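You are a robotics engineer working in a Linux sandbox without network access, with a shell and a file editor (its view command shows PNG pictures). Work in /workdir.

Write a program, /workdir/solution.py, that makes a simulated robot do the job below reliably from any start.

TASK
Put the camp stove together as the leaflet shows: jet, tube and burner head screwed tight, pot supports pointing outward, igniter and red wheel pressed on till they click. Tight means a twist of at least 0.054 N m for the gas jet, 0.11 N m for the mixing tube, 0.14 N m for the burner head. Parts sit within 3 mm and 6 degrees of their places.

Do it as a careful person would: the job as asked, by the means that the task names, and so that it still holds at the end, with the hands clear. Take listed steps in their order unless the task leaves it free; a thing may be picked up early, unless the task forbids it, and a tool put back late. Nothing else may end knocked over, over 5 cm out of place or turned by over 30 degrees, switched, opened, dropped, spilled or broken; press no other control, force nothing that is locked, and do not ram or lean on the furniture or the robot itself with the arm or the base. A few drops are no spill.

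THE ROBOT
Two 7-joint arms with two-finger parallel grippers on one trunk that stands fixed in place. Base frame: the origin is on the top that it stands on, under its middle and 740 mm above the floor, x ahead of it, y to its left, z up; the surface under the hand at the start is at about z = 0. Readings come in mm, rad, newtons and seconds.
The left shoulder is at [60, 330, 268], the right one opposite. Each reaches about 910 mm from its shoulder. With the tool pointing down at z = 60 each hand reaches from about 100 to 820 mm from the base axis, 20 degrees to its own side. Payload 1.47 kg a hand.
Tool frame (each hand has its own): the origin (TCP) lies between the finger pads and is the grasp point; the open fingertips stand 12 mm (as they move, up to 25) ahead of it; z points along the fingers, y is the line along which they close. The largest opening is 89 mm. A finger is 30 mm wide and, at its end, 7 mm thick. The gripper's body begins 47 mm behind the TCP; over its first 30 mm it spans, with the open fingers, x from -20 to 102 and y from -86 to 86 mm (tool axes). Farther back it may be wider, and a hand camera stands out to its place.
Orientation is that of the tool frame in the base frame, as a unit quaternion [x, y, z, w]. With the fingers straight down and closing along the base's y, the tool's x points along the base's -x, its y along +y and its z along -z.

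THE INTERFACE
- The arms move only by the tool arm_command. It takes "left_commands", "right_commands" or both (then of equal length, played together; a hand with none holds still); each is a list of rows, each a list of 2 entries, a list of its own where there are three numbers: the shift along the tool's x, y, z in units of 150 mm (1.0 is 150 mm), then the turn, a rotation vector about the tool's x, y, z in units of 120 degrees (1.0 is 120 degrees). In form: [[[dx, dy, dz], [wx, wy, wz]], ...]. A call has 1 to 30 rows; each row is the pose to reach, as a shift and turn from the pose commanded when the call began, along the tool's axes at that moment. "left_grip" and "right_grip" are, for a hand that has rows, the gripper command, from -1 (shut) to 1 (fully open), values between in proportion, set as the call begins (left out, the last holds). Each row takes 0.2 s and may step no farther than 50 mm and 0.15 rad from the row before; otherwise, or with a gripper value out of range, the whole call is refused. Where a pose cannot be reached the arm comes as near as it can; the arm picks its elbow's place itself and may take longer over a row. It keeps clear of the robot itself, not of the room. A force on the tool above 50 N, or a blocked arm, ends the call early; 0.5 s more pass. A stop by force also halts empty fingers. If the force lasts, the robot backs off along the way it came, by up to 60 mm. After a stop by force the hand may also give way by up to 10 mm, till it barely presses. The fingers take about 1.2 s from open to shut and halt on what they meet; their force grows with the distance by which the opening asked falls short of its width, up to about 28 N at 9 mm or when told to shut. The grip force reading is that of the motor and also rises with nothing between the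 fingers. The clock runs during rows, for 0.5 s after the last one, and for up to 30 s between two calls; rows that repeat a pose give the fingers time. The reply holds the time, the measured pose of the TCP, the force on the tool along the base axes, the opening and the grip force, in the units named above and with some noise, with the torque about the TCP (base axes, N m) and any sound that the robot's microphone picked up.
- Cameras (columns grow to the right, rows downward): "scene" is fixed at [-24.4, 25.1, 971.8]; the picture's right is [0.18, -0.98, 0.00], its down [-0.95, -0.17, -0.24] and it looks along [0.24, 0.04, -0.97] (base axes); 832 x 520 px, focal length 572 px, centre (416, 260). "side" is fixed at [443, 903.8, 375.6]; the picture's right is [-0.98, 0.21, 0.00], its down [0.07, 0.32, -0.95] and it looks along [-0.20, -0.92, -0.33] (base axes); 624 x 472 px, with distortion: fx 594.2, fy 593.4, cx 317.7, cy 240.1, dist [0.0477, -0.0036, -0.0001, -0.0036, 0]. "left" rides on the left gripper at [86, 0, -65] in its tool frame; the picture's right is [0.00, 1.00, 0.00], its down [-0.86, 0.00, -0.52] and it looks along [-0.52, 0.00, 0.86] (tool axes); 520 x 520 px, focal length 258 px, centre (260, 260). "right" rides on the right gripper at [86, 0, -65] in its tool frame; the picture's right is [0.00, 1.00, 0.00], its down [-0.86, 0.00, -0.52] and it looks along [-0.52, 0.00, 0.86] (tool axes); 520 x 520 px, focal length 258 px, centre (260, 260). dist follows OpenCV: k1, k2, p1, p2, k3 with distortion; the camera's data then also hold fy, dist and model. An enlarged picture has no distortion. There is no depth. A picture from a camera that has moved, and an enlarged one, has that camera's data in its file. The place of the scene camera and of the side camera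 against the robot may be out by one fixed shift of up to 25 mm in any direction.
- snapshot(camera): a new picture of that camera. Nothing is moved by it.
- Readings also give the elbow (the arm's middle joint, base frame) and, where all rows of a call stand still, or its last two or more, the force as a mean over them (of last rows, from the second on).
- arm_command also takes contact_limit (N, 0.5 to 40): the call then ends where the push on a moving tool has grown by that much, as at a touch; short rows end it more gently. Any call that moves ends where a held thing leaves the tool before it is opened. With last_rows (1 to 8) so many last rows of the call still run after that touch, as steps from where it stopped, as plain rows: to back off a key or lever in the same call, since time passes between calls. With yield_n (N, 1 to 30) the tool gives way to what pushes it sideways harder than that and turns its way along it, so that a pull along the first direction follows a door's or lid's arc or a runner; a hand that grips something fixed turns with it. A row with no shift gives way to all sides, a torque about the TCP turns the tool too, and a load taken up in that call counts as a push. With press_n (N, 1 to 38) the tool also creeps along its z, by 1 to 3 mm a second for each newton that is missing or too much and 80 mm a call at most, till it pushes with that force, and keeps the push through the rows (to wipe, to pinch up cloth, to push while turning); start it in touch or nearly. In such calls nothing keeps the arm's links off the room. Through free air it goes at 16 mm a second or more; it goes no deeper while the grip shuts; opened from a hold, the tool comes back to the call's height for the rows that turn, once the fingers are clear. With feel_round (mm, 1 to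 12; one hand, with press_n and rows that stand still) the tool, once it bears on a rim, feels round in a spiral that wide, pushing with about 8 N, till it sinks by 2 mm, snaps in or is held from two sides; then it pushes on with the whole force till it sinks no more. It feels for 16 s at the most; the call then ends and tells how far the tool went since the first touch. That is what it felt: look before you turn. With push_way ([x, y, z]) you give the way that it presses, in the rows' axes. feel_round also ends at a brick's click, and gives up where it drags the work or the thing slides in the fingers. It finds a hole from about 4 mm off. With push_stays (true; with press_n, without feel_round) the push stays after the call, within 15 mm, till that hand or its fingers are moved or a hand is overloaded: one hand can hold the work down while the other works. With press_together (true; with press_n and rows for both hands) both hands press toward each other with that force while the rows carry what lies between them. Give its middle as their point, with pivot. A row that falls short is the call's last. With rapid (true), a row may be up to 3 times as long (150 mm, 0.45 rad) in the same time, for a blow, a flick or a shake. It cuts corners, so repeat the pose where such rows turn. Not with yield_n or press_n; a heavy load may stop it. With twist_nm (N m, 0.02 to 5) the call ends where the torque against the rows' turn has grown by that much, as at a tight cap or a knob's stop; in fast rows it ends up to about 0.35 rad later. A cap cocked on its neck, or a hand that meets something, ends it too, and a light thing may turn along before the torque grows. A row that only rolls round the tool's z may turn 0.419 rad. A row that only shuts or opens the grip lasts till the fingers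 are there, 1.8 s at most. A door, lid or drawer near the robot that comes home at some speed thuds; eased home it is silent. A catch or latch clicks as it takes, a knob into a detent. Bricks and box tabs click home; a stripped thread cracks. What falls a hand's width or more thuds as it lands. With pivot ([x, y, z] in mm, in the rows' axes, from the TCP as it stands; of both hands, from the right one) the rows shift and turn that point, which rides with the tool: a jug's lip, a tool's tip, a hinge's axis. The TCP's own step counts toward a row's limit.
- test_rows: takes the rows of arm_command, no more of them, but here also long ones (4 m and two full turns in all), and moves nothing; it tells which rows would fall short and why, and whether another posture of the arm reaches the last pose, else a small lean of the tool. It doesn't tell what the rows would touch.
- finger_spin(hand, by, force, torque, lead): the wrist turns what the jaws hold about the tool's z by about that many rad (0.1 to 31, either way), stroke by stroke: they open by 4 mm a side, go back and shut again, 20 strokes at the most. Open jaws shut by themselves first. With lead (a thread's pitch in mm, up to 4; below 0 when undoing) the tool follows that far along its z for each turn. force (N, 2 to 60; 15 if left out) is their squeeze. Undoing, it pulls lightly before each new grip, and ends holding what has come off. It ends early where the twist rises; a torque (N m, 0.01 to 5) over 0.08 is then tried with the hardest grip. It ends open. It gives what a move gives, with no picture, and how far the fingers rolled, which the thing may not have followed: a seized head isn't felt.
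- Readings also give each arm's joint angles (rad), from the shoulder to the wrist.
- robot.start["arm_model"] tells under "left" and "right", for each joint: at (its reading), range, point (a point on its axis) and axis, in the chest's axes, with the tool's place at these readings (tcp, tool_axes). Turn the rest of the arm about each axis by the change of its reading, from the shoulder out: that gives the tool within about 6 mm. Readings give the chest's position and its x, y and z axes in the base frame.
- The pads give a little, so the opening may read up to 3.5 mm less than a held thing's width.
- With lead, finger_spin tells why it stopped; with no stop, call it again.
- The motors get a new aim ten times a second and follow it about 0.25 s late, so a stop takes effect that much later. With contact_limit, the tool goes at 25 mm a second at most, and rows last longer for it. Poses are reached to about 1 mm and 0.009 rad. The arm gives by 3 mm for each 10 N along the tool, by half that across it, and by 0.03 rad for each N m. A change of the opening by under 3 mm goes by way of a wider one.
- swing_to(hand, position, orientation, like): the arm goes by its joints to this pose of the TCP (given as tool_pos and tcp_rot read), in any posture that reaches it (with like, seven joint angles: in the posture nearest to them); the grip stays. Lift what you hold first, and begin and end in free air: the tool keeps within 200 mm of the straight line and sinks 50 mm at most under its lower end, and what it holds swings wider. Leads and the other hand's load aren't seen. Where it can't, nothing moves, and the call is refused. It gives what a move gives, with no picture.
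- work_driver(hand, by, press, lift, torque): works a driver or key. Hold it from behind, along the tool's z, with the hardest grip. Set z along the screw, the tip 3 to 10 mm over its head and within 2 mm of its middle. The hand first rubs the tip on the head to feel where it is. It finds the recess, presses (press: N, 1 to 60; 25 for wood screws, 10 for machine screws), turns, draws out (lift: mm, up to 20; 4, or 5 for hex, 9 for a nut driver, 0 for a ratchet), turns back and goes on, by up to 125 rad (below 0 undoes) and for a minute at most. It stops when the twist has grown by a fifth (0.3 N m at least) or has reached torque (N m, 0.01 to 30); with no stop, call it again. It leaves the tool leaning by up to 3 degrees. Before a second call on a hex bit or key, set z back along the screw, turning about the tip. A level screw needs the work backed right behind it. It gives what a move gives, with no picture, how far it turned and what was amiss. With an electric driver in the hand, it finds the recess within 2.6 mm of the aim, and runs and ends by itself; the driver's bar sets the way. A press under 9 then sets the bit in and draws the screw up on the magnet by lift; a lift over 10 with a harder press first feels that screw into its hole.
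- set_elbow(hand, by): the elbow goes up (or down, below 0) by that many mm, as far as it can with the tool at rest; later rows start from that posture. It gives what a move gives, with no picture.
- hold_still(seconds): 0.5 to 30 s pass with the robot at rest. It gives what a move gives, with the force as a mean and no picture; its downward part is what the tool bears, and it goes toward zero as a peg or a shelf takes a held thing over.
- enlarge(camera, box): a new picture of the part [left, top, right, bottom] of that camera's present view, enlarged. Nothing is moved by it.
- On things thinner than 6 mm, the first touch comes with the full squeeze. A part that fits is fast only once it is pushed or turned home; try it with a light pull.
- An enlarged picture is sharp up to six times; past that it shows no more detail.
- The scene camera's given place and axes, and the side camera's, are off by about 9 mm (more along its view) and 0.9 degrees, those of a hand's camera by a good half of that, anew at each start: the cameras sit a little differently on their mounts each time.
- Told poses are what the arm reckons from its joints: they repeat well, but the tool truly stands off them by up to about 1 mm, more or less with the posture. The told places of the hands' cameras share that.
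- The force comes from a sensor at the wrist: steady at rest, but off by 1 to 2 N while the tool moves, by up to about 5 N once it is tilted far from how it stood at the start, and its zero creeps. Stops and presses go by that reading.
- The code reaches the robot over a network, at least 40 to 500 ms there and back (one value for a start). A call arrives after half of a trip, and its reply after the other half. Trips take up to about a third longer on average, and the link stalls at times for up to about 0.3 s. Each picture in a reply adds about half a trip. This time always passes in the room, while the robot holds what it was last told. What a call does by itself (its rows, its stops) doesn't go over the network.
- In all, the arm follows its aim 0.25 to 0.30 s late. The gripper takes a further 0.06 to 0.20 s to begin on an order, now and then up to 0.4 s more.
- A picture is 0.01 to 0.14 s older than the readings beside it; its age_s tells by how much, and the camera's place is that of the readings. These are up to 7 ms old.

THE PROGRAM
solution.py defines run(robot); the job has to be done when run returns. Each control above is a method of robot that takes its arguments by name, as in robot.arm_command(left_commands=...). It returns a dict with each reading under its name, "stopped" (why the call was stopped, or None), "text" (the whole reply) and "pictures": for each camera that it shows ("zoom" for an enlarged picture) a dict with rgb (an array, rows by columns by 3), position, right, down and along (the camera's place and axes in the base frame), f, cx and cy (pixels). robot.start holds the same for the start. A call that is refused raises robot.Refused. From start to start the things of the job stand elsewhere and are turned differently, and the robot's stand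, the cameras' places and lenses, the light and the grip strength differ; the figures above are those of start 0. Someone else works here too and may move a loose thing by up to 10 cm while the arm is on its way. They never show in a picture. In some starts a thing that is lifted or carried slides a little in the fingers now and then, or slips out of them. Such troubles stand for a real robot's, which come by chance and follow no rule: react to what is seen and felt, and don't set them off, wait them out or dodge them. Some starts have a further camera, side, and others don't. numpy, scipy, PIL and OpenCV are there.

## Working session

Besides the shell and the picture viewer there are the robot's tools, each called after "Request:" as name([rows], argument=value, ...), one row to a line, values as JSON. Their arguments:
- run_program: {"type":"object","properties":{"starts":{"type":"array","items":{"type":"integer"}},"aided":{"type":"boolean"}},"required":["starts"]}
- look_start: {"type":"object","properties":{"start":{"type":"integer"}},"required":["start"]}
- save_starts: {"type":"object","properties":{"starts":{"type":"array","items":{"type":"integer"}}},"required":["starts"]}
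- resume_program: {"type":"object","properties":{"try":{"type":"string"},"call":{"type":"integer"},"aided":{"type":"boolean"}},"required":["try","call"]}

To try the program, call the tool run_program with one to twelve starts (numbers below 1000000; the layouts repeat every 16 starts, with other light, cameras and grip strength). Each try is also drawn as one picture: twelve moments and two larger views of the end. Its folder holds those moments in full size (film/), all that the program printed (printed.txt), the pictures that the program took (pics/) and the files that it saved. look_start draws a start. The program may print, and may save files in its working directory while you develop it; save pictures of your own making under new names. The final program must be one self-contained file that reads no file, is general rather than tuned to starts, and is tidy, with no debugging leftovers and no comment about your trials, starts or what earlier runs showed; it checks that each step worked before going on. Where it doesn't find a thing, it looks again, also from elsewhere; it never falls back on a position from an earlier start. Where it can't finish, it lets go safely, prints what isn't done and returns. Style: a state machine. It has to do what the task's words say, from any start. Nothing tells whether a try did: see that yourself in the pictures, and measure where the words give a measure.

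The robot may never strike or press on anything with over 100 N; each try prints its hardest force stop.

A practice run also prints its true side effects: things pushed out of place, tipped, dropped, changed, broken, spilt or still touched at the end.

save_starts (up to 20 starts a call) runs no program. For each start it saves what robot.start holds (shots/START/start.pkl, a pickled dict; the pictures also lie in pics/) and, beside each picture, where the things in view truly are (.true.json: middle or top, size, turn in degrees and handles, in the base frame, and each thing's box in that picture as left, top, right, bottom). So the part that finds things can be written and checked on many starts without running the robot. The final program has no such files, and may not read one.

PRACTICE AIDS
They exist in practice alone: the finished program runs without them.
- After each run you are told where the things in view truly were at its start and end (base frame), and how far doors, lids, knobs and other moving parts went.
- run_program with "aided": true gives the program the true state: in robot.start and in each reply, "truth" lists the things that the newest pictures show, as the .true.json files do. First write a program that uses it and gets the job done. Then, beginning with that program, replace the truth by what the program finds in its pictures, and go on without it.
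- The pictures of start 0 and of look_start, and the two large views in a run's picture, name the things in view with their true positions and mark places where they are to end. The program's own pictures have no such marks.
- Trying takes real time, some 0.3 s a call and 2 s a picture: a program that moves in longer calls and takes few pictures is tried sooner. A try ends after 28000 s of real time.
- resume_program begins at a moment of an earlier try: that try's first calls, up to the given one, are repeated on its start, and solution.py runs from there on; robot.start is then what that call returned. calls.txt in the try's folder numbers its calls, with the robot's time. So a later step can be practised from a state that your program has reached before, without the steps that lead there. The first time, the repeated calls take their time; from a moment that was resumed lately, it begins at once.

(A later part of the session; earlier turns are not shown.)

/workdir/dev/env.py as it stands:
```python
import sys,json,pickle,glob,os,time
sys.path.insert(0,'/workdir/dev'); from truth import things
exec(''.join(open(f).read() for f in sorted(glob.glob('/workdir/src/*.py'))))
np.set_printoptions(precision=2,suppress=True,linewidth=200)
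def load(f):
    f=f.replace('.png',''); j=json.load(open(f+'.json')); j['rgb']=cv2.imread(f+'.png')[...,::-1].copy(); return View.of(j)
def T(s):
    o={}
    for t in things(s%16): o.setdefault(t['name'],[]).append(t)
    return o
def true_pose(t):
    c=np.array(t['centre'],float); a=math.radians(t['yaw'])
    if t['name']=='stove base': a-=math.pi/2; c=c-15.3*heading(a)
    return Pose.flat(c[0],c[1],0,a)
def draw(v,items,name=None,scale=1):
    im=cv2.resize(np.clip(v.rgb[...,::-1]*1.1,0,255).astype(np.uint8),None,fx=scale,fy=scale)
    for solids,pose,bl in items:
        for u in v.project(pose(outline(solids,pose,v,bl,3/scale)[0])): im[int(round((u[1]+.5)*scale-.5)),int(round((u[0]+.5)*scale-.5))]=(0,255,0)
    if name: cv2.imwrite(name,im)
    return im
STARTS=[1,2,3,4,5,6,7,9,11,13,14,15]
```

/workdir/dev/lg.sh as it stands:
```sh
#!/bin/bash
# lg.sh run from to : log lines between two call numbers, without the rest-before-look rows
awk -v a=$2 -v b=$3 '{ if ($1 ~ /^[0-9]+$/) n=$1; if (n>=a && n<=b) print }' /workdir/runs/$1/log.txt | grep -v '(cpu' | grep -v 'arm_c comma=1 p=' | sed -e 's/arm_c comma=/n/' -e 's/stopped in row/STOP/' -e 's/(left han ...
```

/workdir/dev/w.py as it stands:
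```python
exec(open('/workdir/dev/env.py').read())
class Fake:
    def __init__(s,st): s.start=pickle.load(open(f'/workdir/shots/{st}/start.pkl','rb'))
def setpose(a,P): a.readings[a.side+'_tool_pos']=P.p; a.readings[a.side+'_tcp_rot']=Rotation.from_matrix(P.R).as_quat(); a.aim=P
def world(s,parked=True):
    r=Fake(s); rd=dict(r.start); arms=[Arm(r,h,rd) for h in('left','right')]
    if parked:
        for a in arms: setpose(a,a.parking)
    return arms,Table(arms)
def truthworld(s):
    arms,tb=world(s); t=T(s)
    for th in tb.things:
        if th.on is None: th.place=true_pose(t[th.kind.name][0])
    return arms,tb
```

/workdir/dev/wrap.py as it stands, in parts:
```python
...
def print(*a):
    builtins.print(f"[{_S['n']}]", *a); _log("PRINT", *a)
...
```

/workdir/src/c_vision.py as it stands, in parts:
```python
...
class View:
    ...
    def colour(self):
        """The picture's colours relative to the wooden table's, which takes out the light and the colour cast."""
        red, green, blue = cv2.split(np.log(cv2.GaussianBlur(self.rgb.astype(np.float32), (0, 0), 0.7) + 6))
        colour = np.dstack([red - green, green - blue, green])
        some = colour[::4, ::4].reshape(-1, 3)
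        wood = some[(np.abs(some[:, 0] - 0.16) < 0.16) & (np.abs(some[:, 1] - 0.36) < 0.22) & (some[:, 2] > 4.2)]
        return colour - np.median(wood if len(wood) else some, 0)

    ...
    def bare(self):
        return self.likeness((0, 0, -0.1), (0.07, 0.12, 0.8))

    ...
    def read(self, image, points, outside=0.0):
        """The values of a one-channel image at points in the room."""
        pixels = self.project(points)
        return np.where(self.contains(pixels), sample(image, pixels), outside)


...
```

View /workdir/runs/019_start113/ov_003_table.jpg

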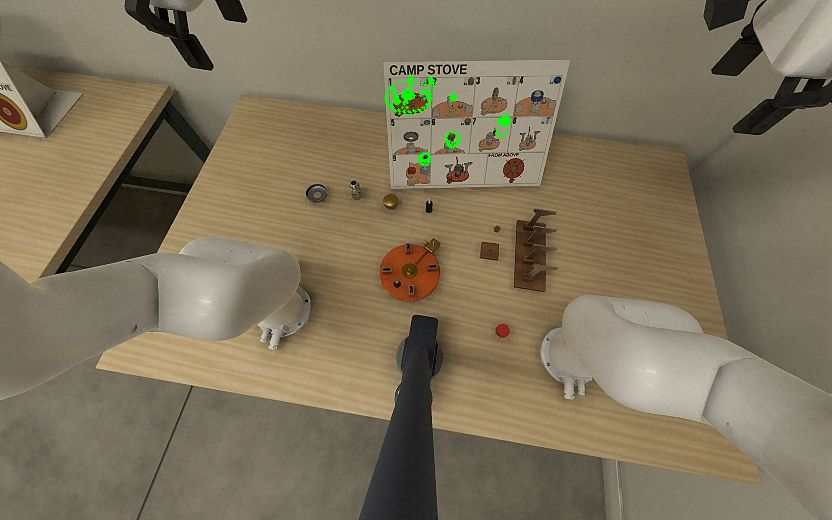

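```bash
cd /workdir && export OMP_NUM_THREADS=1 OPENBLAS_NUM_THREADS=1; for r in runs/019_start*; do f=$(ls $r/pics/*scene.json | head -1); python3 -c "
import json,sys; j=json.load(open('$f')); print('$r'[-3:],{k:(v if not isinstance(v,list) else [round(x,2) for x in v]) for k,v in j.items() if k not in('right','down','age_s')})"; done; python3 - <<'EOF'
exec(open('/workdir/dev/w.py').read())
v=load(sorted(glob.glob('runs/019_start113/pics/*scene.png'))[0])
for n,(x,y) in dict(table=(330,300),table2=(650,200),wall=(300,40),wall2=(700,80),floor=(250,460),floor2=(780,250),arm=(200,290),base=(395,255),paper=(530,70)).items(): print(n,v.rgb[y,x],v.colour[y,x],v.bare[y,x])
EOF
```

```text
100 {'position': [29.1, 114.9, 1010.9], 'along': [0.19, -0.13, -0.97], 'f': 713.4, 'cx': 416.0, 'cy': 260.0}
101 {'position': [60.5, 88.9, 1009.6], 'along': [0.21, 0.0, -0.98], 'f': 599.6, 'cx': 416.0, 'cy': 260.0}
102 {'position': [481.4, -258.1, 998.8], 'along': [-0.14, -0.09, -0.99], 'f': 515.4, 'cx': 416.0, 'cy': 260.0}
103 {'position': [-54.9, -79.4, 998.7], 'along': [0.33, 0.13, -0.94], 'f': 611.4, 'cx': 416.0, 'cy': 260.0}
104 {'position': [-56.1, 138.6, 1005.1], 'along': [0.32, -0.19, -0.93], 'f': 714.3, 'cx': 416.0, 'cy': 260.0}
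105 {'position': [74.0, 45.8, 960.6], 'along': [0.11, 0.01, -0.99], 'f': 530.6, 'cx': 416.0, 'cy': 260.0}
109 {'position': [786.1, -418.6, 1291.2], 'along': [-0.28, 0.05, -0.96], 'f': 714.3, 'cx': 416.0, 'cy': 260.0}
110 {'position': [64.0, 168.0, 965.3], 'along': [0.13, -0.2, -0.97], 'f': 593.3, 'cx': 416.0, 'cy': 260.0}
112 {'position': [28.5, 25.7, 981.4], 'along': [0.19, 0.04, -0.98], 'f': 536.0, 'cx': 416.0, 'cy': 260.0}
113 {'position': [-86.4, 11.8, 750.3], 'along': [0.4, 0.06, -0.91], 'f': 314.5, 'cx': 416.0, 'cy': 260.0}
114 {'position': [81.3, 13.5, 979.3], 'along': [0.09, 0.05, -0.99], 'f': 483.9, 'cx': 416.0, 'cy': 260.0}
115 {'position': [13.4, 123.8, 1000.5], 'along': [0.15, -0.15, -0.98], 'f': 689.7, 'cx': 416.0, 'cy': 260.0}
table [117  97  65] [ 0.1   0.19 -0.14] 2.5088613e-05
table2 [122 105  73] [ 0.08  0.16 -0.09] 0.006791221
wall [147 140 118] [-0.02 -0.01  0.19] 0.97479075
wall2 [119 112  94] [-0.01 -0.01 -0.01] 0.9992249
floor [121 115  97] [-0.02 -0.02  0.01] 0.98707247
floor2 [106 100  83] [-0.01  0.   -0.11] 0.99898535
arm [178 173 158] [-0.04 -0.09  0.4 ] 0.4068481
base [150  66  26] [ 0.71  0.64 -0.51] 0.0
paper [158 150 131] [-0.02 -0.05  0.26] 0.9078903
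```

```bash
cd /workdir && dev/lg.sh 019_start101 366 399; echo; dev/lg.sh 019_start112 305 364 | grep -v "fit stove"
```

```text
 367 t=556 l swing p=[254.3 271. 199.9] yaw=-30 tilt=16.7 F=[-0.3 1.3 -0.5] Tz=0.030 w=47.1 j7=-11 j3=3 
 368 t=558 l n1 grip=1.0 p=[254.7 271.2 200.2] yaw=-30 tilt=17.0 F=[0.2 1. -0.4] Tz=0.030 w=88.8 j7=-11 j3=3 
 [370] seen: igniter [234.7 282. ] ERR=[-0.2 1. 2.5] | missing: []
== AIM igniter effort=3
 pick igniter left cost=22.2 p=[236.1 281.2 44.8] r=183 roll=-15 lean=17
 371 t=561 l n2 grip=-0.28 p=[253.1 271.2 111.7] yaw=-30 tilt=16.9 F=[0.4 1.4 -0.1] Tz=0.050 w=31.5 j7=-10 j3=3 
 [373] fit igniter q=0.85 p=[235.3 281.3 0. ] yaw=0.0 tilt=0.0 moved=[0.6 -0.7 0. ] ERR=[0.4 0.3 2.5]
 pick igniter left cost=22.2 p=[236.7 280.5 44.8] r=184 roll=-14 lean=17
== GRASP igniter effort=4
 375 t=567 l n6 conta=8 p=[236.2 280.7 44.9] yaw=-30 tilt=16.9 F=[0.3 1.3 -0.1] Tz=0.050 w=31.5 j7=-9 j3=3 
 376 t=568 l n2 p=[237.4 280.8 44.9] yaw=-30 tilt=16.9 F=[0.3 1. 0.1] Tz=0.030 w=31.5 j7=-9 j3=3 
 377 t=569 l n2 p=[236.3 279.7 44.9] yaw=-30 tilt=16.9 F=[0.4 1.3 0. ] Tz=0.050 w=31.5 j7=-9 j3=3 
 378 t=570 l n1 grip=-1.0 p=[236.4 279.7 44.9] yaw=-30 tilt=16.9 F=[0.4 1.1 0. ] Tz=0.040 w=17.7 j7=-9 j3=3 
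 379 t=572 l n5 p=[236.4 279.8 75.3] yaw=-30 tilt=16.9 F=[0.1 0.8 -0.6] Tz=0.020 w=17.7 j7=-10 j3=3 
 [381] fit igniter q=0.84 p=[233.7 281.5 29.7] yaw=0.0 tilt=0.2 moved=[-1.2 0.8 -0.7] ERR=[-0.1 0.4 2.2]
== CARRY igniter effort=5
 382 t=575 l n3 p=[236. 280.1 200.4] yaw=-30 tilt=16.9 F=[0.6 0.9 -0.6] Tz=0.030 w=17.7 j7=-11 j3=3 
 383 t=577 l swing p=[339.2 136.8 200.4] yaw=-1 tilt=16.8 F=[0. 0.8 -0.5] Tz=0.030 w=17.7 j7=26 j3=-5 
 384 t=578 l n2 p=[339.1 136.9 155.7] yaw=-1 tilt=16.8 F=[0.2 1. -0.4] Tz=0.030 w=17.7 j7=25 j3=-5 
 [386] fit igniter q=0.84 p=[336.6 137. 110.9] yaw=29.0 tilt=0.5 moved=[0.4 0.1 0.5] ERR=[-0.1 0.1 3.4]
 [388] fit stove base q=0.92 p=[289.9 138. 0.2] yaw=179.2 tilt=0.0 moved=[-0.1 0.1 0.2] ERR=[0.6 0.2 1.4]
== LOWER igniter effort=6
 390 t=586 l n16 conta=5 p=[338.5 137. 91.7] yaw=-1 tilt=16.8 F=[0.5 0.6 -0.5] Tz=0.020 w=17.7 j7=22 j3=-4 STOP 15 touch
PRINT lower: the igniter met something on the way down
== RECOVER igniter effort=7
 391 t=588 l n6 p=[338. 137.3 200.3] yaw=-1 tilt=16.8 F=[0.4 1. -0.8] Tz=0.030 w=17.7 j7=26 j3=-4 
== CARRY igniter effort=8
 392 t=589 l n3 p=[337.8 137.9 155.2] yaw=14 tilt=16.2 F=[0.4 1.2 -0.5] Tz=0.050 w=17.7 j7=36 j3=-3 
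 [394] fit igniter q=0.81 p=[335.7 137.4 110.3] yaw=44.3 tilt=0.1 moved=[-0.1 -0.1 0.1] ERR=[-0.2 -0.6 2.8]
 [396] fit stove base q=0.92 p=[289.4 138. 0.2] yaw=179.1 tilt=0.1 moved=[-0.5 0. 0.2] ERR=[0.1 0.2 1.5]
== LOWER igniter effort=9
 398 t=597 l n15 conta=5 p=[337.5 137.9 93.4] yaw=14 tilt=16.2 F=[0.3 0.9 0.3] Tz=0.010 w=17.7 j7=33 j3=-3 STOP 14 touch
PRINT lower: the igniter met something on the way down
== RECOVER igniter effort=10
 399 t=599 l n6 p=[337.6 138.1 200.5] yaw=14 tilt=16.1 F=[0.2 0.4 -0.3] Tz=0.000 w=17.7 j7=38 j3=-3 
== CARRY igniter effort=11

 307 t=532 r n6 conta=8 p=[113.3 -152.9 44. ] yaw=-30 tilt=23.8 F=[-1.2 1.2 -0.6] Tz=-0.010 w=31.5 j7=133 j3=28 
 308 t=533 r n1 grip=-1.0 p=[113.2 -152.9 44.1] yaw=-30 tilt=23.8 F=[-0.9 1.2 -0.2] Tz=-0.040 w=17.9 j7=133 j3=28 
 309 t=536 r n6 p=[113.2 -153.5 73.8] yaw=-30 tilt=23.7 F=[-1.1 1.2 -0.8] Tz=-0.030 w=17.9 j7=128 j3=25 
 [311] fit igniter q=0.87 p=[116.7 -155.5 29.7] yaw=0.0 tilt=0.2 moved=[-0.8 0.4 0.1] ERR=[-1.2 0.4 2.2]
== CARRY igniter effort=5
 312 t=539 r n3 p=[113.1 -153.7 200.4] yaw=-30 tilt=23.7 F=[-1. 1.3 -0.7] Tz=-0.040 w=17.9 j7=118 j3=17 
 313 t=540 r swing p=[175.3 83. 199.4] yaw=17 tilt=23.6 F=[1. 0.6 -0.5] Tz=-0.010 w=17.9 j7=83 j3=13 
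 314 t=542 r n2 p=[174.8 83. 154.2] yaw=17 tilt=23.8 F=[0.5 1.1 0. ] Tz=-0.040 w=17.9 j7=89 j3=15 
 [316] fit igniter q=0.90 p=[179.2 83.8 109.2] yaw=46.7 tilt=0.0 moved=[0.2 -0.2 -0. ] ERR=[-0.8 -0.2 1.7]
== LOWER igniter effort=6
 320 t=551 r n15 conta=5 p=[175. 83.4 88.7] yaw=16 tilt=23.7 F=[-0.3 -0.1 1.1] Tz=-0.040 w=17.9 j7=102 j3=15 STOP 15 touch
PRINT lower: the igniter met something on the way down
== RECOVER igniter effort=7
 321 t=553 r n6 p=[174.6 82.3 199.7] yaw=16 tilt=23.8 F=[0.5 0.7 0. ] Tz=-0.030 w=17.9 j7=84 j3=16 
== CARRY igniter effort=8
 322 t=554 r n3 p=[175.4 81.6 154.2] yaw=31 tilt=23.7 F=[0.9 0.3 0.2] Tz=0.010 w=17.9 j7=74 j3=14 
 [324] fit igniter q=0.88 p=[178.9 83.8 109.8] yaw=60.7 tilt=0.1 moved=[-0.1 0.2 0.6] ERR=[-1. -0.1 2.3]
== LOWER igniter effort=9
 328 t=563 r n15 conta=5 p=[174.7 81.9 89.7] yaw=31 tilt=23.7 F=[0.3 0. 1.3] Tz=0.000 w=17.9 j7=89 j3=15 STOP 15 touch
PRINT lower: the igniter met something on the way down
== RECOVER igniter effort=10
 329 t=565 r n6 p=[174.7 81.4 200.2] yaw=31 tilt=23.7 F=[1.2 0.6 0.2] Tz=0.010 w=17.9 j7=66 j3=14 
== CARRY igniter effort=11
 330 t=567 r n5 p=[174.4 83.8 154.5] yaw=1 tilt=23.7 F=[0. 0.9 -0.2] Tz=-0.050 w=17.9 j7=104 j3=22 
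 [332] fit igniter q=0.91 p=[178.7 83.9 109.4] yaw=31.0 tilt=0.2 moved=[0.1 0.1 -0.3] ERR=[-1.1 -0.2 1.9]
== LOWER igniter effort=12
 336 t=576 r n15 conta=5 p=[174.5 84. 90.2] yaw=1 tilt=23.7 F=[-0.7 1. 0.6] Tz=-0.020 w=17.9 j7=114 j3=22 STOP 15 touch
PRINT lower: the igniter met something on the way down
== RECOVER igniter effort=13
 337 t=578 r n6 p=[174.2 83.9 199.7] yaw=1 tilt=23.7 F=[-0.2 0.7 -0.3] Tz=-0.040 w=17.9 j7=98 j3=23 
== CARRY igniter effort=14
 338 t=579 r n3 p=[174.4 83. 154.7] yaw=16 tilt=23.6 F=[0.5 0.4 0. ] Tz=-0.010 w=17.9 j7=89 j3=22 
 [340] fit igniter q=0.88 p=[178.4 84.1 110.2] yaw=46.2 tilt=0.3 moved=[-0. 0.1 0.4] ERR=[-0.4 -0.8 1.7]
== LOWER igniter effort=15
 344 t=588 r n15 conta=5 p=[174.6 82.8 79.5] yaw=16 tilt=23.6 F=[0.5 0.6 -0.1] Tz=-0.020 w=17.9 j7=105 j3=22 
 348 t=593 r n2 p=[174.3 82.7 77.5] yaw=16 tilt=23.6 F=[0.5 0.6 -0.1] Tz=-0.010 w=17.9 j7=105 j3=22 
 349 t=594 r n2 p=[174.4 82.8 77.5] yaw=16 tilt=23.6 F=[0.4 0.7 -0.1] Tz=-0.030 w=17.9 j7=105 j3=22 
 350 t=596 r n11 conta=4 p=[174.9 82.9 71. ] yaw=16 tilt=23.6 F=[0. 0.6 0.5] Tz=-0.020 w=17.9 j7=107 j3=22 STOP 6 touch
 351 t=598 r n15 conta=5 p=[174.8 82.8 70.6] yaw=16 tilt=23.6 F=[0.2 0.7 -0.1] Tz=-0.030 w=17.9 j7=107 j3=22 STOP 4 touch
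 353 t=600 r n1 conta=3 p=[175.8 82.9 72.4] yaw=16 tilt=23.6 F=[0.5 0.8 -0.3] Tz=-0.030 w=17.9 j7=107 j3=22 
 354 t=601 r n8 conta=4 p=[175.5 83.1 71.5] yaw=16 tilt=23.6 F=[0.1 0.8 0.1] Tz=-0.030 w=17.9 j7=107 j3=22 STOP 3 touch
 355 t=603 r n15 conta=5 p=[175.4 83.1 71.3] yaw=16 tilt=23.6 F=[0. 0.5 0.2] Tz=-0.020 w=17.9 j7=107 j3=22 STOP 4 touch
 357 t=605 r n1 conta=3 p=[174.4 82.9 73.1] yaw=16 tilt=24.1 F=[0.5 0.6 0. ] Tz=-0.010 w=17.9 j7=107 j3=22 
 358 t=608 r n9 conta=4 p=[174.2 82.7 59.1] yaw=16 tilt=24.0 F=[0.2 0.2 -1.5] Tz=-0.040 w=17.9 j7=111 j3=21 STOP 9 touch
== PRESS igniter effort=16
 359 t=609 r n1 grip=-0.42 p=[174.1 82.8 59.9] yaw=16 tilt=24.0 F=[0.5 0.8 0. ] Tz=-0.040 w=25.5 j7=111 j3=21 
== CHECK igniter effort=17
 360 t=611 r n4 p=[147.1 75.6 122.9] yaw=16 tilt=24.0 F=[0.5 0.8 0.3] Tz=-0.030 w=25.5 j7=98 j3=25 
 [364] fit igniter q=0.93 p=[178.9 83.9 14. ] yaw=15.7 tilt=0.2 moved=[-0. -0. -0.9] ERR=[-0. -0.2 1.5]
PRINT igniter: -0.9 mm high, 0.0 mm aside, leaning by 0.1 degrees
== NEXT igniter effort=1
== APPROACH igniter effort=2
 pick pot support right cost=10.9 p=[190.2 -146.9 107.4] r=225 roll=42 lean=2
```

Request:
save_starts(starts=[200,201,202,203,204,205,206,207,208,209,210,211,212,213,214,215,216,217,218,219])

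```text
shots/200: start.pkl, pics/000_scene.true.json, pics/000_right.true.json, pics/000_left.true.json, pics/000_side.true.json
shots/201: start.pkl, pics/000_scene.true.json, pics/000_right.true.json, pics/000_left.true.json, pics/000_side.true.json
shots/202: start.pkl, pics/000_scene.true.json, pics/000_right.true.json, pics/000_left.true.json, pics/000_side.true.json
shots/203: start.pkl, pics/000_scene.true.json, pics/000_right.true.json, pics/000_left.true.json, pics/000_side.true.json
shots/204: start.pkl, pics/000_scene.true.json, pics/000_right.true.json, pics/000_left.true.json, pics/000_side.true.json
shots/205: start.pkl, pics/000_scene.true.json, pics/000_right.true.json, pics/000_left.true.json, pics/000_side.true.json
shots/206: start.pkl, pics/000_scene.true.json, pics/000_right.true.json, pics/000_left.true.json, pics/000_side.true.json
shots/207: start.pkl, pics/000_scene.true.json, pics/000_right.true.json, pics/000_left.true.json, pics/000_side.true.json
shots/208: start.pkl, pics/000_scene.true.json, pics/000_right.true.json, pics/000_left.true.json, pics/000_side.true.json
shots/209: start.pkl, pics/000_scene.true.json, pics/000_right.true.json, pics/000_left.true.json, pics/000_side.true.json
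shots/210: start.pkl, pics/000_scene.true.json, pics/000_right.true.json, pics/000_left.true.json, pics/000_side.true.json
shots/211: start.pkl, pics/000_scene.true.json, pics/000_right.true.json, pics/000_left.true.json, pics/000_side.true.json
shots/212: start.pkl, pics/000_scene.true.json, pics/000_right.true.json, pics/000_left.true.json, pics/000_side.true.json
shots/213: start.pkl, pics/000_scene.true.json, pics/000_right.true.json, pics/000_left.true.json, pics/000_side.true.json
shots/214: start.pkl, pics/000_scene.true.json, pics/000_right.true.json, pics/000_left.true.json, pics/000_side.true.json
shots/215: start.pkl, pics/000_scene.true.json, pics/000_right.true.json, pics/000_left.true.json, pics/000_side.true.json
shots/216: start.pkl, pics/000_scene.true.json, pics/000_right.true.json, pics/000_left.true.json, pics/000_side.true.json
shots/217: start.pkl, pics/000_scene.true.json, pics/000_right.true.json, pics/000_left.true.json, pics/000_side.true.json
shots/218: start.pkl, pics/000_scene.true.json, pics/000_right.true.json, pics/000_left.true.json, pics/000_side.true.json
shots/219: start.pkl, pics/000_scene.true.json, pics/000_right.true.json, pics/000_left.true.json, pics/000_side.true.json
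```

```bash
cd /workdir && dev/lg.sh 019_start112 395 470 | grep -v "^ [0-9]* t=.*n[12] p="; ls runs/019_start112/ov_4[3-4]*
```

```text
 [397] fit pot support q=0.43 p=[196. 48.5 26.3] yaw=-118.3 tilt=1.9 moved=[-0.5 0. 14.2] ERR=[-2.4 -1.4 13.3]
 398 t=669 r n5 grip=1.0 p=[196.8 48.4 149.6] yaw=-20 tilt=0.0 F=[-0.6 0. -0.1] Tz=0.000 w=88.9 j7=89 j3=7 
 [400] fit stove base q=0.84 p=[223.3 96.5 -0. ] yaw=15.7 tilt=0.0 moved=[-0. 0.1 -0. ] ERR=[0.1 -1.3 1.2]
 [402] fit pot support q=0.53 p=[197.4 48.1 11.6] yaw=-119.0 tilt=0.4 moved=[1. -0.4 -0.4] ERR=[-1.1 0.1 -1.1]
PRINT pot support: -0.4 mm high, 1.1 mm aside, leaning by 0.3 degrees
== NEXT pot support effort=1
== APPROACH pot support effort=2
 pick pot support right cost=10.2 p=[333. -132.2 107.4] r=337 roll=-122 lean=2
 404 t=676 r swing p=[333.2 -132.3 200.1] yaw=-86 tilt=1.9 F=[-0.4 0.1 0.1] Tz=0.000 w=88.9 j7=120 j3=-1 
 405 t=679 r n1 grip=1.0 p=[333.6 -133.4 199.9] yaw=-86 tilt=1.9 F=[-0.6 0.1 0.1] Tz=-0.010 w=88.9 j7=120 j3=-1 
 [407] seen: slotted rest [265.5 -136.7] ERR=[3.5 1.3 -0.2]; peg block [340.8 -37.2] ERR=[0.8 0.8 -0.5] | missing: []
== AIM pot support effort=3
 pick pot support right cost=8.5 p=[337.2 -130.1 107.4] r=342 roll=-122 lean=2
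 409 t=683 r n2 grip=-0.48 p=[336.9 -131.5 147.1] yaw=-86 tilt=2.0 F=[-0.8 0.1 -0.1] Tz=0.000 w=22.8 j7=119 j3=-1 
 [411] fit slotted rest q=0.77 p=[261.6 -137.2 0. ] yaw=-85.7 tilt=0.0 moved=[-3.9 -0.6 0. ] ERR=[-0.4 0.8 -0.2]
 [413] fit pot support q=0.76 p=[332.9 -122.4 10. ] yaw=-85.5 tilt=1.9 moved=[0.2 0. 0. ] ERR=[-0.3 -0.3 -1. ]
 pick pot support right cost=8.5 p=[333.4 -130.6 107.4] r=338 roll=-122 lean=2
== GRASP pot support effort=4
 415 t=690 r n3 conta=8 p=[333.2 -130.6 107.2] yaw=-85 tilt=2.0 F=[-0.5 0.1 0.5] Tz=0.000 w=22.8 j7=119 j3=0 
 416 t=692 r n1 grip=-1.0 p=[333.2 -130.6 107.3] yaw=-85 tilt=1.9 F=[-0.2 0.3 0.2] Tz=0.000 w=2.7 j7=119 j3=0 
 417 t=694 r n6 p=[332.9 -131.2 137.4] yaw=-85 tilt=2.0 F=[-0.5 0. -0.3] Tz=-0.010 w=2.7 j7=119 j3=0 
== CARRY pot support effort=5
 418 t=695 r n3 p=[333.1 -130.4 252.5] yaw=-85 tilt=2.0 F=[-0.5 0.1 -0.1] Tz=0.000 w=2.7 j7=120 j3=-0 
 419 t=698 r swing p=[276.4 65.9 252.1] yaw=-29 tilt=0.5 F=[-0.8 -0.1 -0.3] Tz=0.000 w=2.7 j7=91 j3=3 
 [422] fit stove base q=0.89 p=[222.7 97.3 0.4] yaw=15.7 tilt=0.2 moved=[-0.6 0.7 0.4] ERR=[-0.5 -0.6 1.6]
== LOWER pot support effort=6
 424 t=706 r n13 conta=5 p=[275.1 67.8 153.3] yaw=-29 tilt=0.2 F=[-0.6 0.2 -0.5] Tz=0.000 w=2.7 j7=91 j3=4 
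 [426] fit stove base q=0.93 p=[222.9 97.3 0.3] yaw=15.7 tilt=0.2 moved=[0.2 0.1 0.3] ERR=[-0.3 -0.5 1.6]
 428 t=715 r n23 conta=4 p=[276.1 68.4 111.7] yaw=-29 tilt=0.2 F=[-0.8 -0.2 0.5] Tz=0.010 w=2.7 j7=92 j3=4 STOP 23 touch
 429 t=716 r n1 grip=-0.76 p=[275. 68.4 111.9] yaw=-29 tilt=0.2 F=[-0.7 -0.1 0.2] Tz=0.000 w=10.6 j7=92 j3=5 
== CHECK pot support effort=7
 431 t=720 r n9 grip=1.0 p=[271.2 70. 149.5] yaw=32 tilt=0.2 F=[-0.8 0.3 0.1] Tz=0.010 w=88.5 j7=30 j3=8 
 [433] fit stove base q=0.83 p=[222.8 97.1 0.2] yaw=15.7 tilt=0.1 moved=[-0.1 -0.2 0.2] ERR=[-0.4 -0.7 1.4]
 [435] fit pot support q=0.41 p=[271.9 69.8 12.2] yaw=-26.6 tilt=0.4 moved=[1. -0.5 0.1] ERR=[-1.9 0.7 -0.5]
 436 t=726 r n5 grip=1.0 p=[271.1 70.1 149.4] yaw=63 tilt=0.2 F=[-0.6 0.1 0. ] Tz=0.000 w=88.5 j7=-0 j3=9 
 [438] fit stove base q=0.87 p=[223. 97. 0.] yaw=15.9 tilt=0.0 moved=[0.2 -0.1 0. ] ERR=[-0.2 -0.8 1.3]
 [440] fit pot support q=0.42 p=[273.4 70.2 12.2] yaw=-24.6 tilt=1.2 moved=[2.3 -0.1 0.2] ERR=[-0.9 1.2 -0.3]
 442 t=734 r swing p=[299. -347.5 480.2] yaw=86 tilt=0.4 F=[-1.1 0.1 0.3] Tz=0.000 w=88.5 j7=-90 j3=-0 
 443 t=736 l swing p=[270.7 70.7 179.6] yaw=-81 tilt=0.1 F=[0.2 0.2 0.1] Tz=0.000 w=47.1 j7=-30 j3=-1 
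 444 t=738 l n1 grip=1.0 p=[270.6 70.8 149.9] yaw=-81 tilt=0.1 F=[0.5 -0.1 0.1] Tz=0.000 w=88.5 j7=-30 j3=-0 
 [446] fit stove base q=0.85 p=[223.1 96.8 -0. ] yaw=16.5 tilt=0.1 moved=[0.1 -0.2 -0. ] ERR=[-0.2 -0.8 1.2]
 [448] fit pot support q=0.46 p=[272.5 69.6 13.8] yaw=-31.1 tilt=0.3 moved=[1. -1. 1.9] ERR=[-1.6 -0.4 1.1]
PRINT the pot support doesn't show in its place
== NEXT pot support effort=8
== APPROACH pot support effort=9
 pick pot support left cost=13.7 p=[237.5 -137.7 107.4] r=500 roll=-17 lean=2
 450 t=746 l swing p=[238.2 -137.8 199.8] yaw=-86 tilt=1.9 F=[0.7 -0.1 0.1] Tz=0.000 w=88.5 j7=-15 j3=7 
 451 t=748 l n1 grip=1.0 p=[237.5 -139.6 199.8] yaw=-86 tilt=1.9 F=[0.4 0. 0.2] Tz=0.000 w=88.5 j7=-15 j3=7 
 [453] seen: slotted rest [261.9 -138.9] ERR=[-0.1 -0.9 -0.1]; peg block [339.4 -37.4] ERR=[-0.6 0.6 -0.5] | missing: ['pot support']
== AIM pot support effort=10
 pick pot support left cost=13.4 p=[237.9 -139.5 107.4] r=502 roll=-16 lean=2
 454 t=751 l n2 grip=-0.48 p=[238.2 -140.7 146.5] yaw=-86 tilt=2.0 F=[0.7 0.1 1. ] Tz=-0.020 w=37.2 j7=-15 j3=3 
 [456] fit slotted rest q=0.78 p=[261.9 -138.3 0. ] yaw=-85.1 tilt=0.0 moved=[-0. 0.6 0. ] ERR=[-0.1 -0.3 -0.2]
 [458] fit pot support q=0.71 p=[236.3 -131. 10. ] yaw=-85.3 tilt=2.0 moved=[-0.8 -0.1 0. ] ERR=[-0.1 -0.9 -1. ]
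 pick pot support left cost=13.0 p=[238.3 -139.1 107.4] r=502 roll=-16 lean=2
== GRASP pot support effort=11
 460 t=757 l n3 conta=8 p=[238.2 -139.3 106.9] yaw=-85 tilt=2.0 F=[0.7 0.2 0.3] Tz=0.000 w=23.6 j7=-16 j3=3 
 461 t=759 l n1 grip=-1.0 p=[238.2 -139.2 107. ] yaw=-85 tilt=2.0 F=[0.8 0. 0.2] Tz=0.000 w=2.7 j7=-16 j3=3 
 462 t=761 l n6 p=[238.1 -139.1 137.4] yaw=-85 tilt=2.0 F=[0.6 0.1 -0.5] Tz=0.000 w=2.7 j7=-16 j3=3 
== CARRY pot support effort=12
 463 t=763 l n3 p=[238. -138.7 252.4] yaw=-86 tilt=2.0 F=[0.6 -0.2 -0.2] Tz=0.000 w=2.7 j7=-16 j3=5 
 464 t=765 l swing p=[276.4 68.6 251.8] yaw=-28 tilt=0.2 F=[0.7 0.1 -0.5] Tz=0.000 w=2.7 j7=21 j3=1 
 [467] fit stove base q=0.84 p=[223. 96.5 0.2] yaw=16.5 tilt=0.1 moved=[-0.1 -0.4 0.2] ERR=[-0.3 -1.2 1.4]
== LOWER pot support effort=13
 469 t=771 l n13 conta=5 p=[276.3 68.1 201.9] yaw=-29 tilt=0.0 F=[0.8 0.1 0.3] Tz=-0.010 w=2.7 j7=21 j3=2 STOP 5 touch
PRINT lower: the pot support met something on the way down
== RECOVER pot support effort=14
== CARRY pot support effort=15
runs/019_start112/ov_433_base.jpg
runs/019_start112/ov_435_support.jpg
runs/019_start112/ov_438_base.jpg
runs/019_start112/ov_440_support.jpg
runs/019_start112/ov_446_base.jpg
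runs/019_start112/ov_448_support.jpg
```

```bash
cd /workdir && grep -l '"dist"' shots/*/pics/000_{scene,left,right}.json runs/019*/pics/*scene.json | head; python3 - <<'EOF'
import json,glob
for s in range(200,220):
    j=json.load(open(f'/workdir/shots/{s}/pics/000_scene.json')); l=json.load(open(f'/workdir/shots/{s}/pics/000_left.json'));r=json.load(open(f'/workdir/shots/{s}/pics/000_right.json'))
    print(s,s%16,j['position'],[round(x,2) for x in j['along']],j['f'],l['f'],r['f'],l['cx'],sorted(set(j)-{'position','along','f','right','down','cx','cy','age_s'}))
EOF
```

```text
200 8 [20.0, 53.2, 1023.7] [0.21, -0.02, -0.98] 603.8 257.7 257.7 260.0 []
201 9 [18.8, 146.9, 952.1] [0.27, -0.05, -0.96] 639.3 257.7 257.7 260.0 []
202 10 [11.5, -170.4, 925.2] [0.2, 0.27, -0.94] 587.4 257.7 257.7 260.0 []
203 11 [-78.0, -30.4, 972.9] [0.34, 0.09, -0.94] 581.2 257.7 257.7 260.0 []
204 12 [-11.4, 87.4, 895.7] [0.36, -0.12, -0.92] 634.4 257.7 257.7 260.0 []
205 13 [598.0, -393.0, 986.6] [-0.2, -0.0, -0.98] 580.7 257.7 257.7 260.0 []
206 14 [-35.3, 27.6, 957.5] [0.27, -0.01, -0.96] 526.4 257.7 257.7 260.0 []
207 15 [81.2, 64.0, 986.0] [0.14, -0.17, -0.98] 600.2 257.7 257.7 260.0 []
208 0 [81.4, -50.3, 983.7] [0.17, 0.05, -0.98] 499.1 257.7 257.7 260.0 []
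209 1 [-47.4, -73.8, 972.2] [0.28, 0.05, -0.96] 657.4 257.7 257.7 260.0 []
210 2 [22.0, -232.2, 918.1] [0.14, 0.34, -0.93] 658.7 257.7 257.7 260.0 []
211 3 [-48.9, 215.1, 974.5] [0.26, -0.24, -0.93] 601.3 257.7 257.7 260.0 []
212 4 [-119.8, 184.7, 966.5] [0.38, -0.2, -0.9] 663.6 257.7 257.7 260.0 []
213 5 [-43.9, 88.6, 977.7] [0.34, -0.01, -0.94] 653.3 257.7 257.7 260.0 []
214 6 [583.3, -430.0, 964.5] [-0.25, 0.02, -0.97] 659.3 257.7 257.7 260.0 []
215 7 [-80.0, -75.0, 991.6] [0.36, 0.14, -0.92] 600.6 257.7 257.7 260.0 []
216 8 [-118.1, 46.4, 981.7] [0.44, 0.01, -0.9] 714.3 257.7 257.7 260.0 []
217 9 [80.4, -46.8, 944.3] [0.17, 0.17, -0.97] 507.8 257.7 257.7 260.0 []
218 10 [-112.4, 90.7, 926.4] [0.39, -0.02, -0.92] 656.5 257.7 257.7 260.0 []
219 11 [-79.5, 16.9, 756.1] [0.46, 0.1, -0.88] 361.3 257.7 257.7 260.0 []
```

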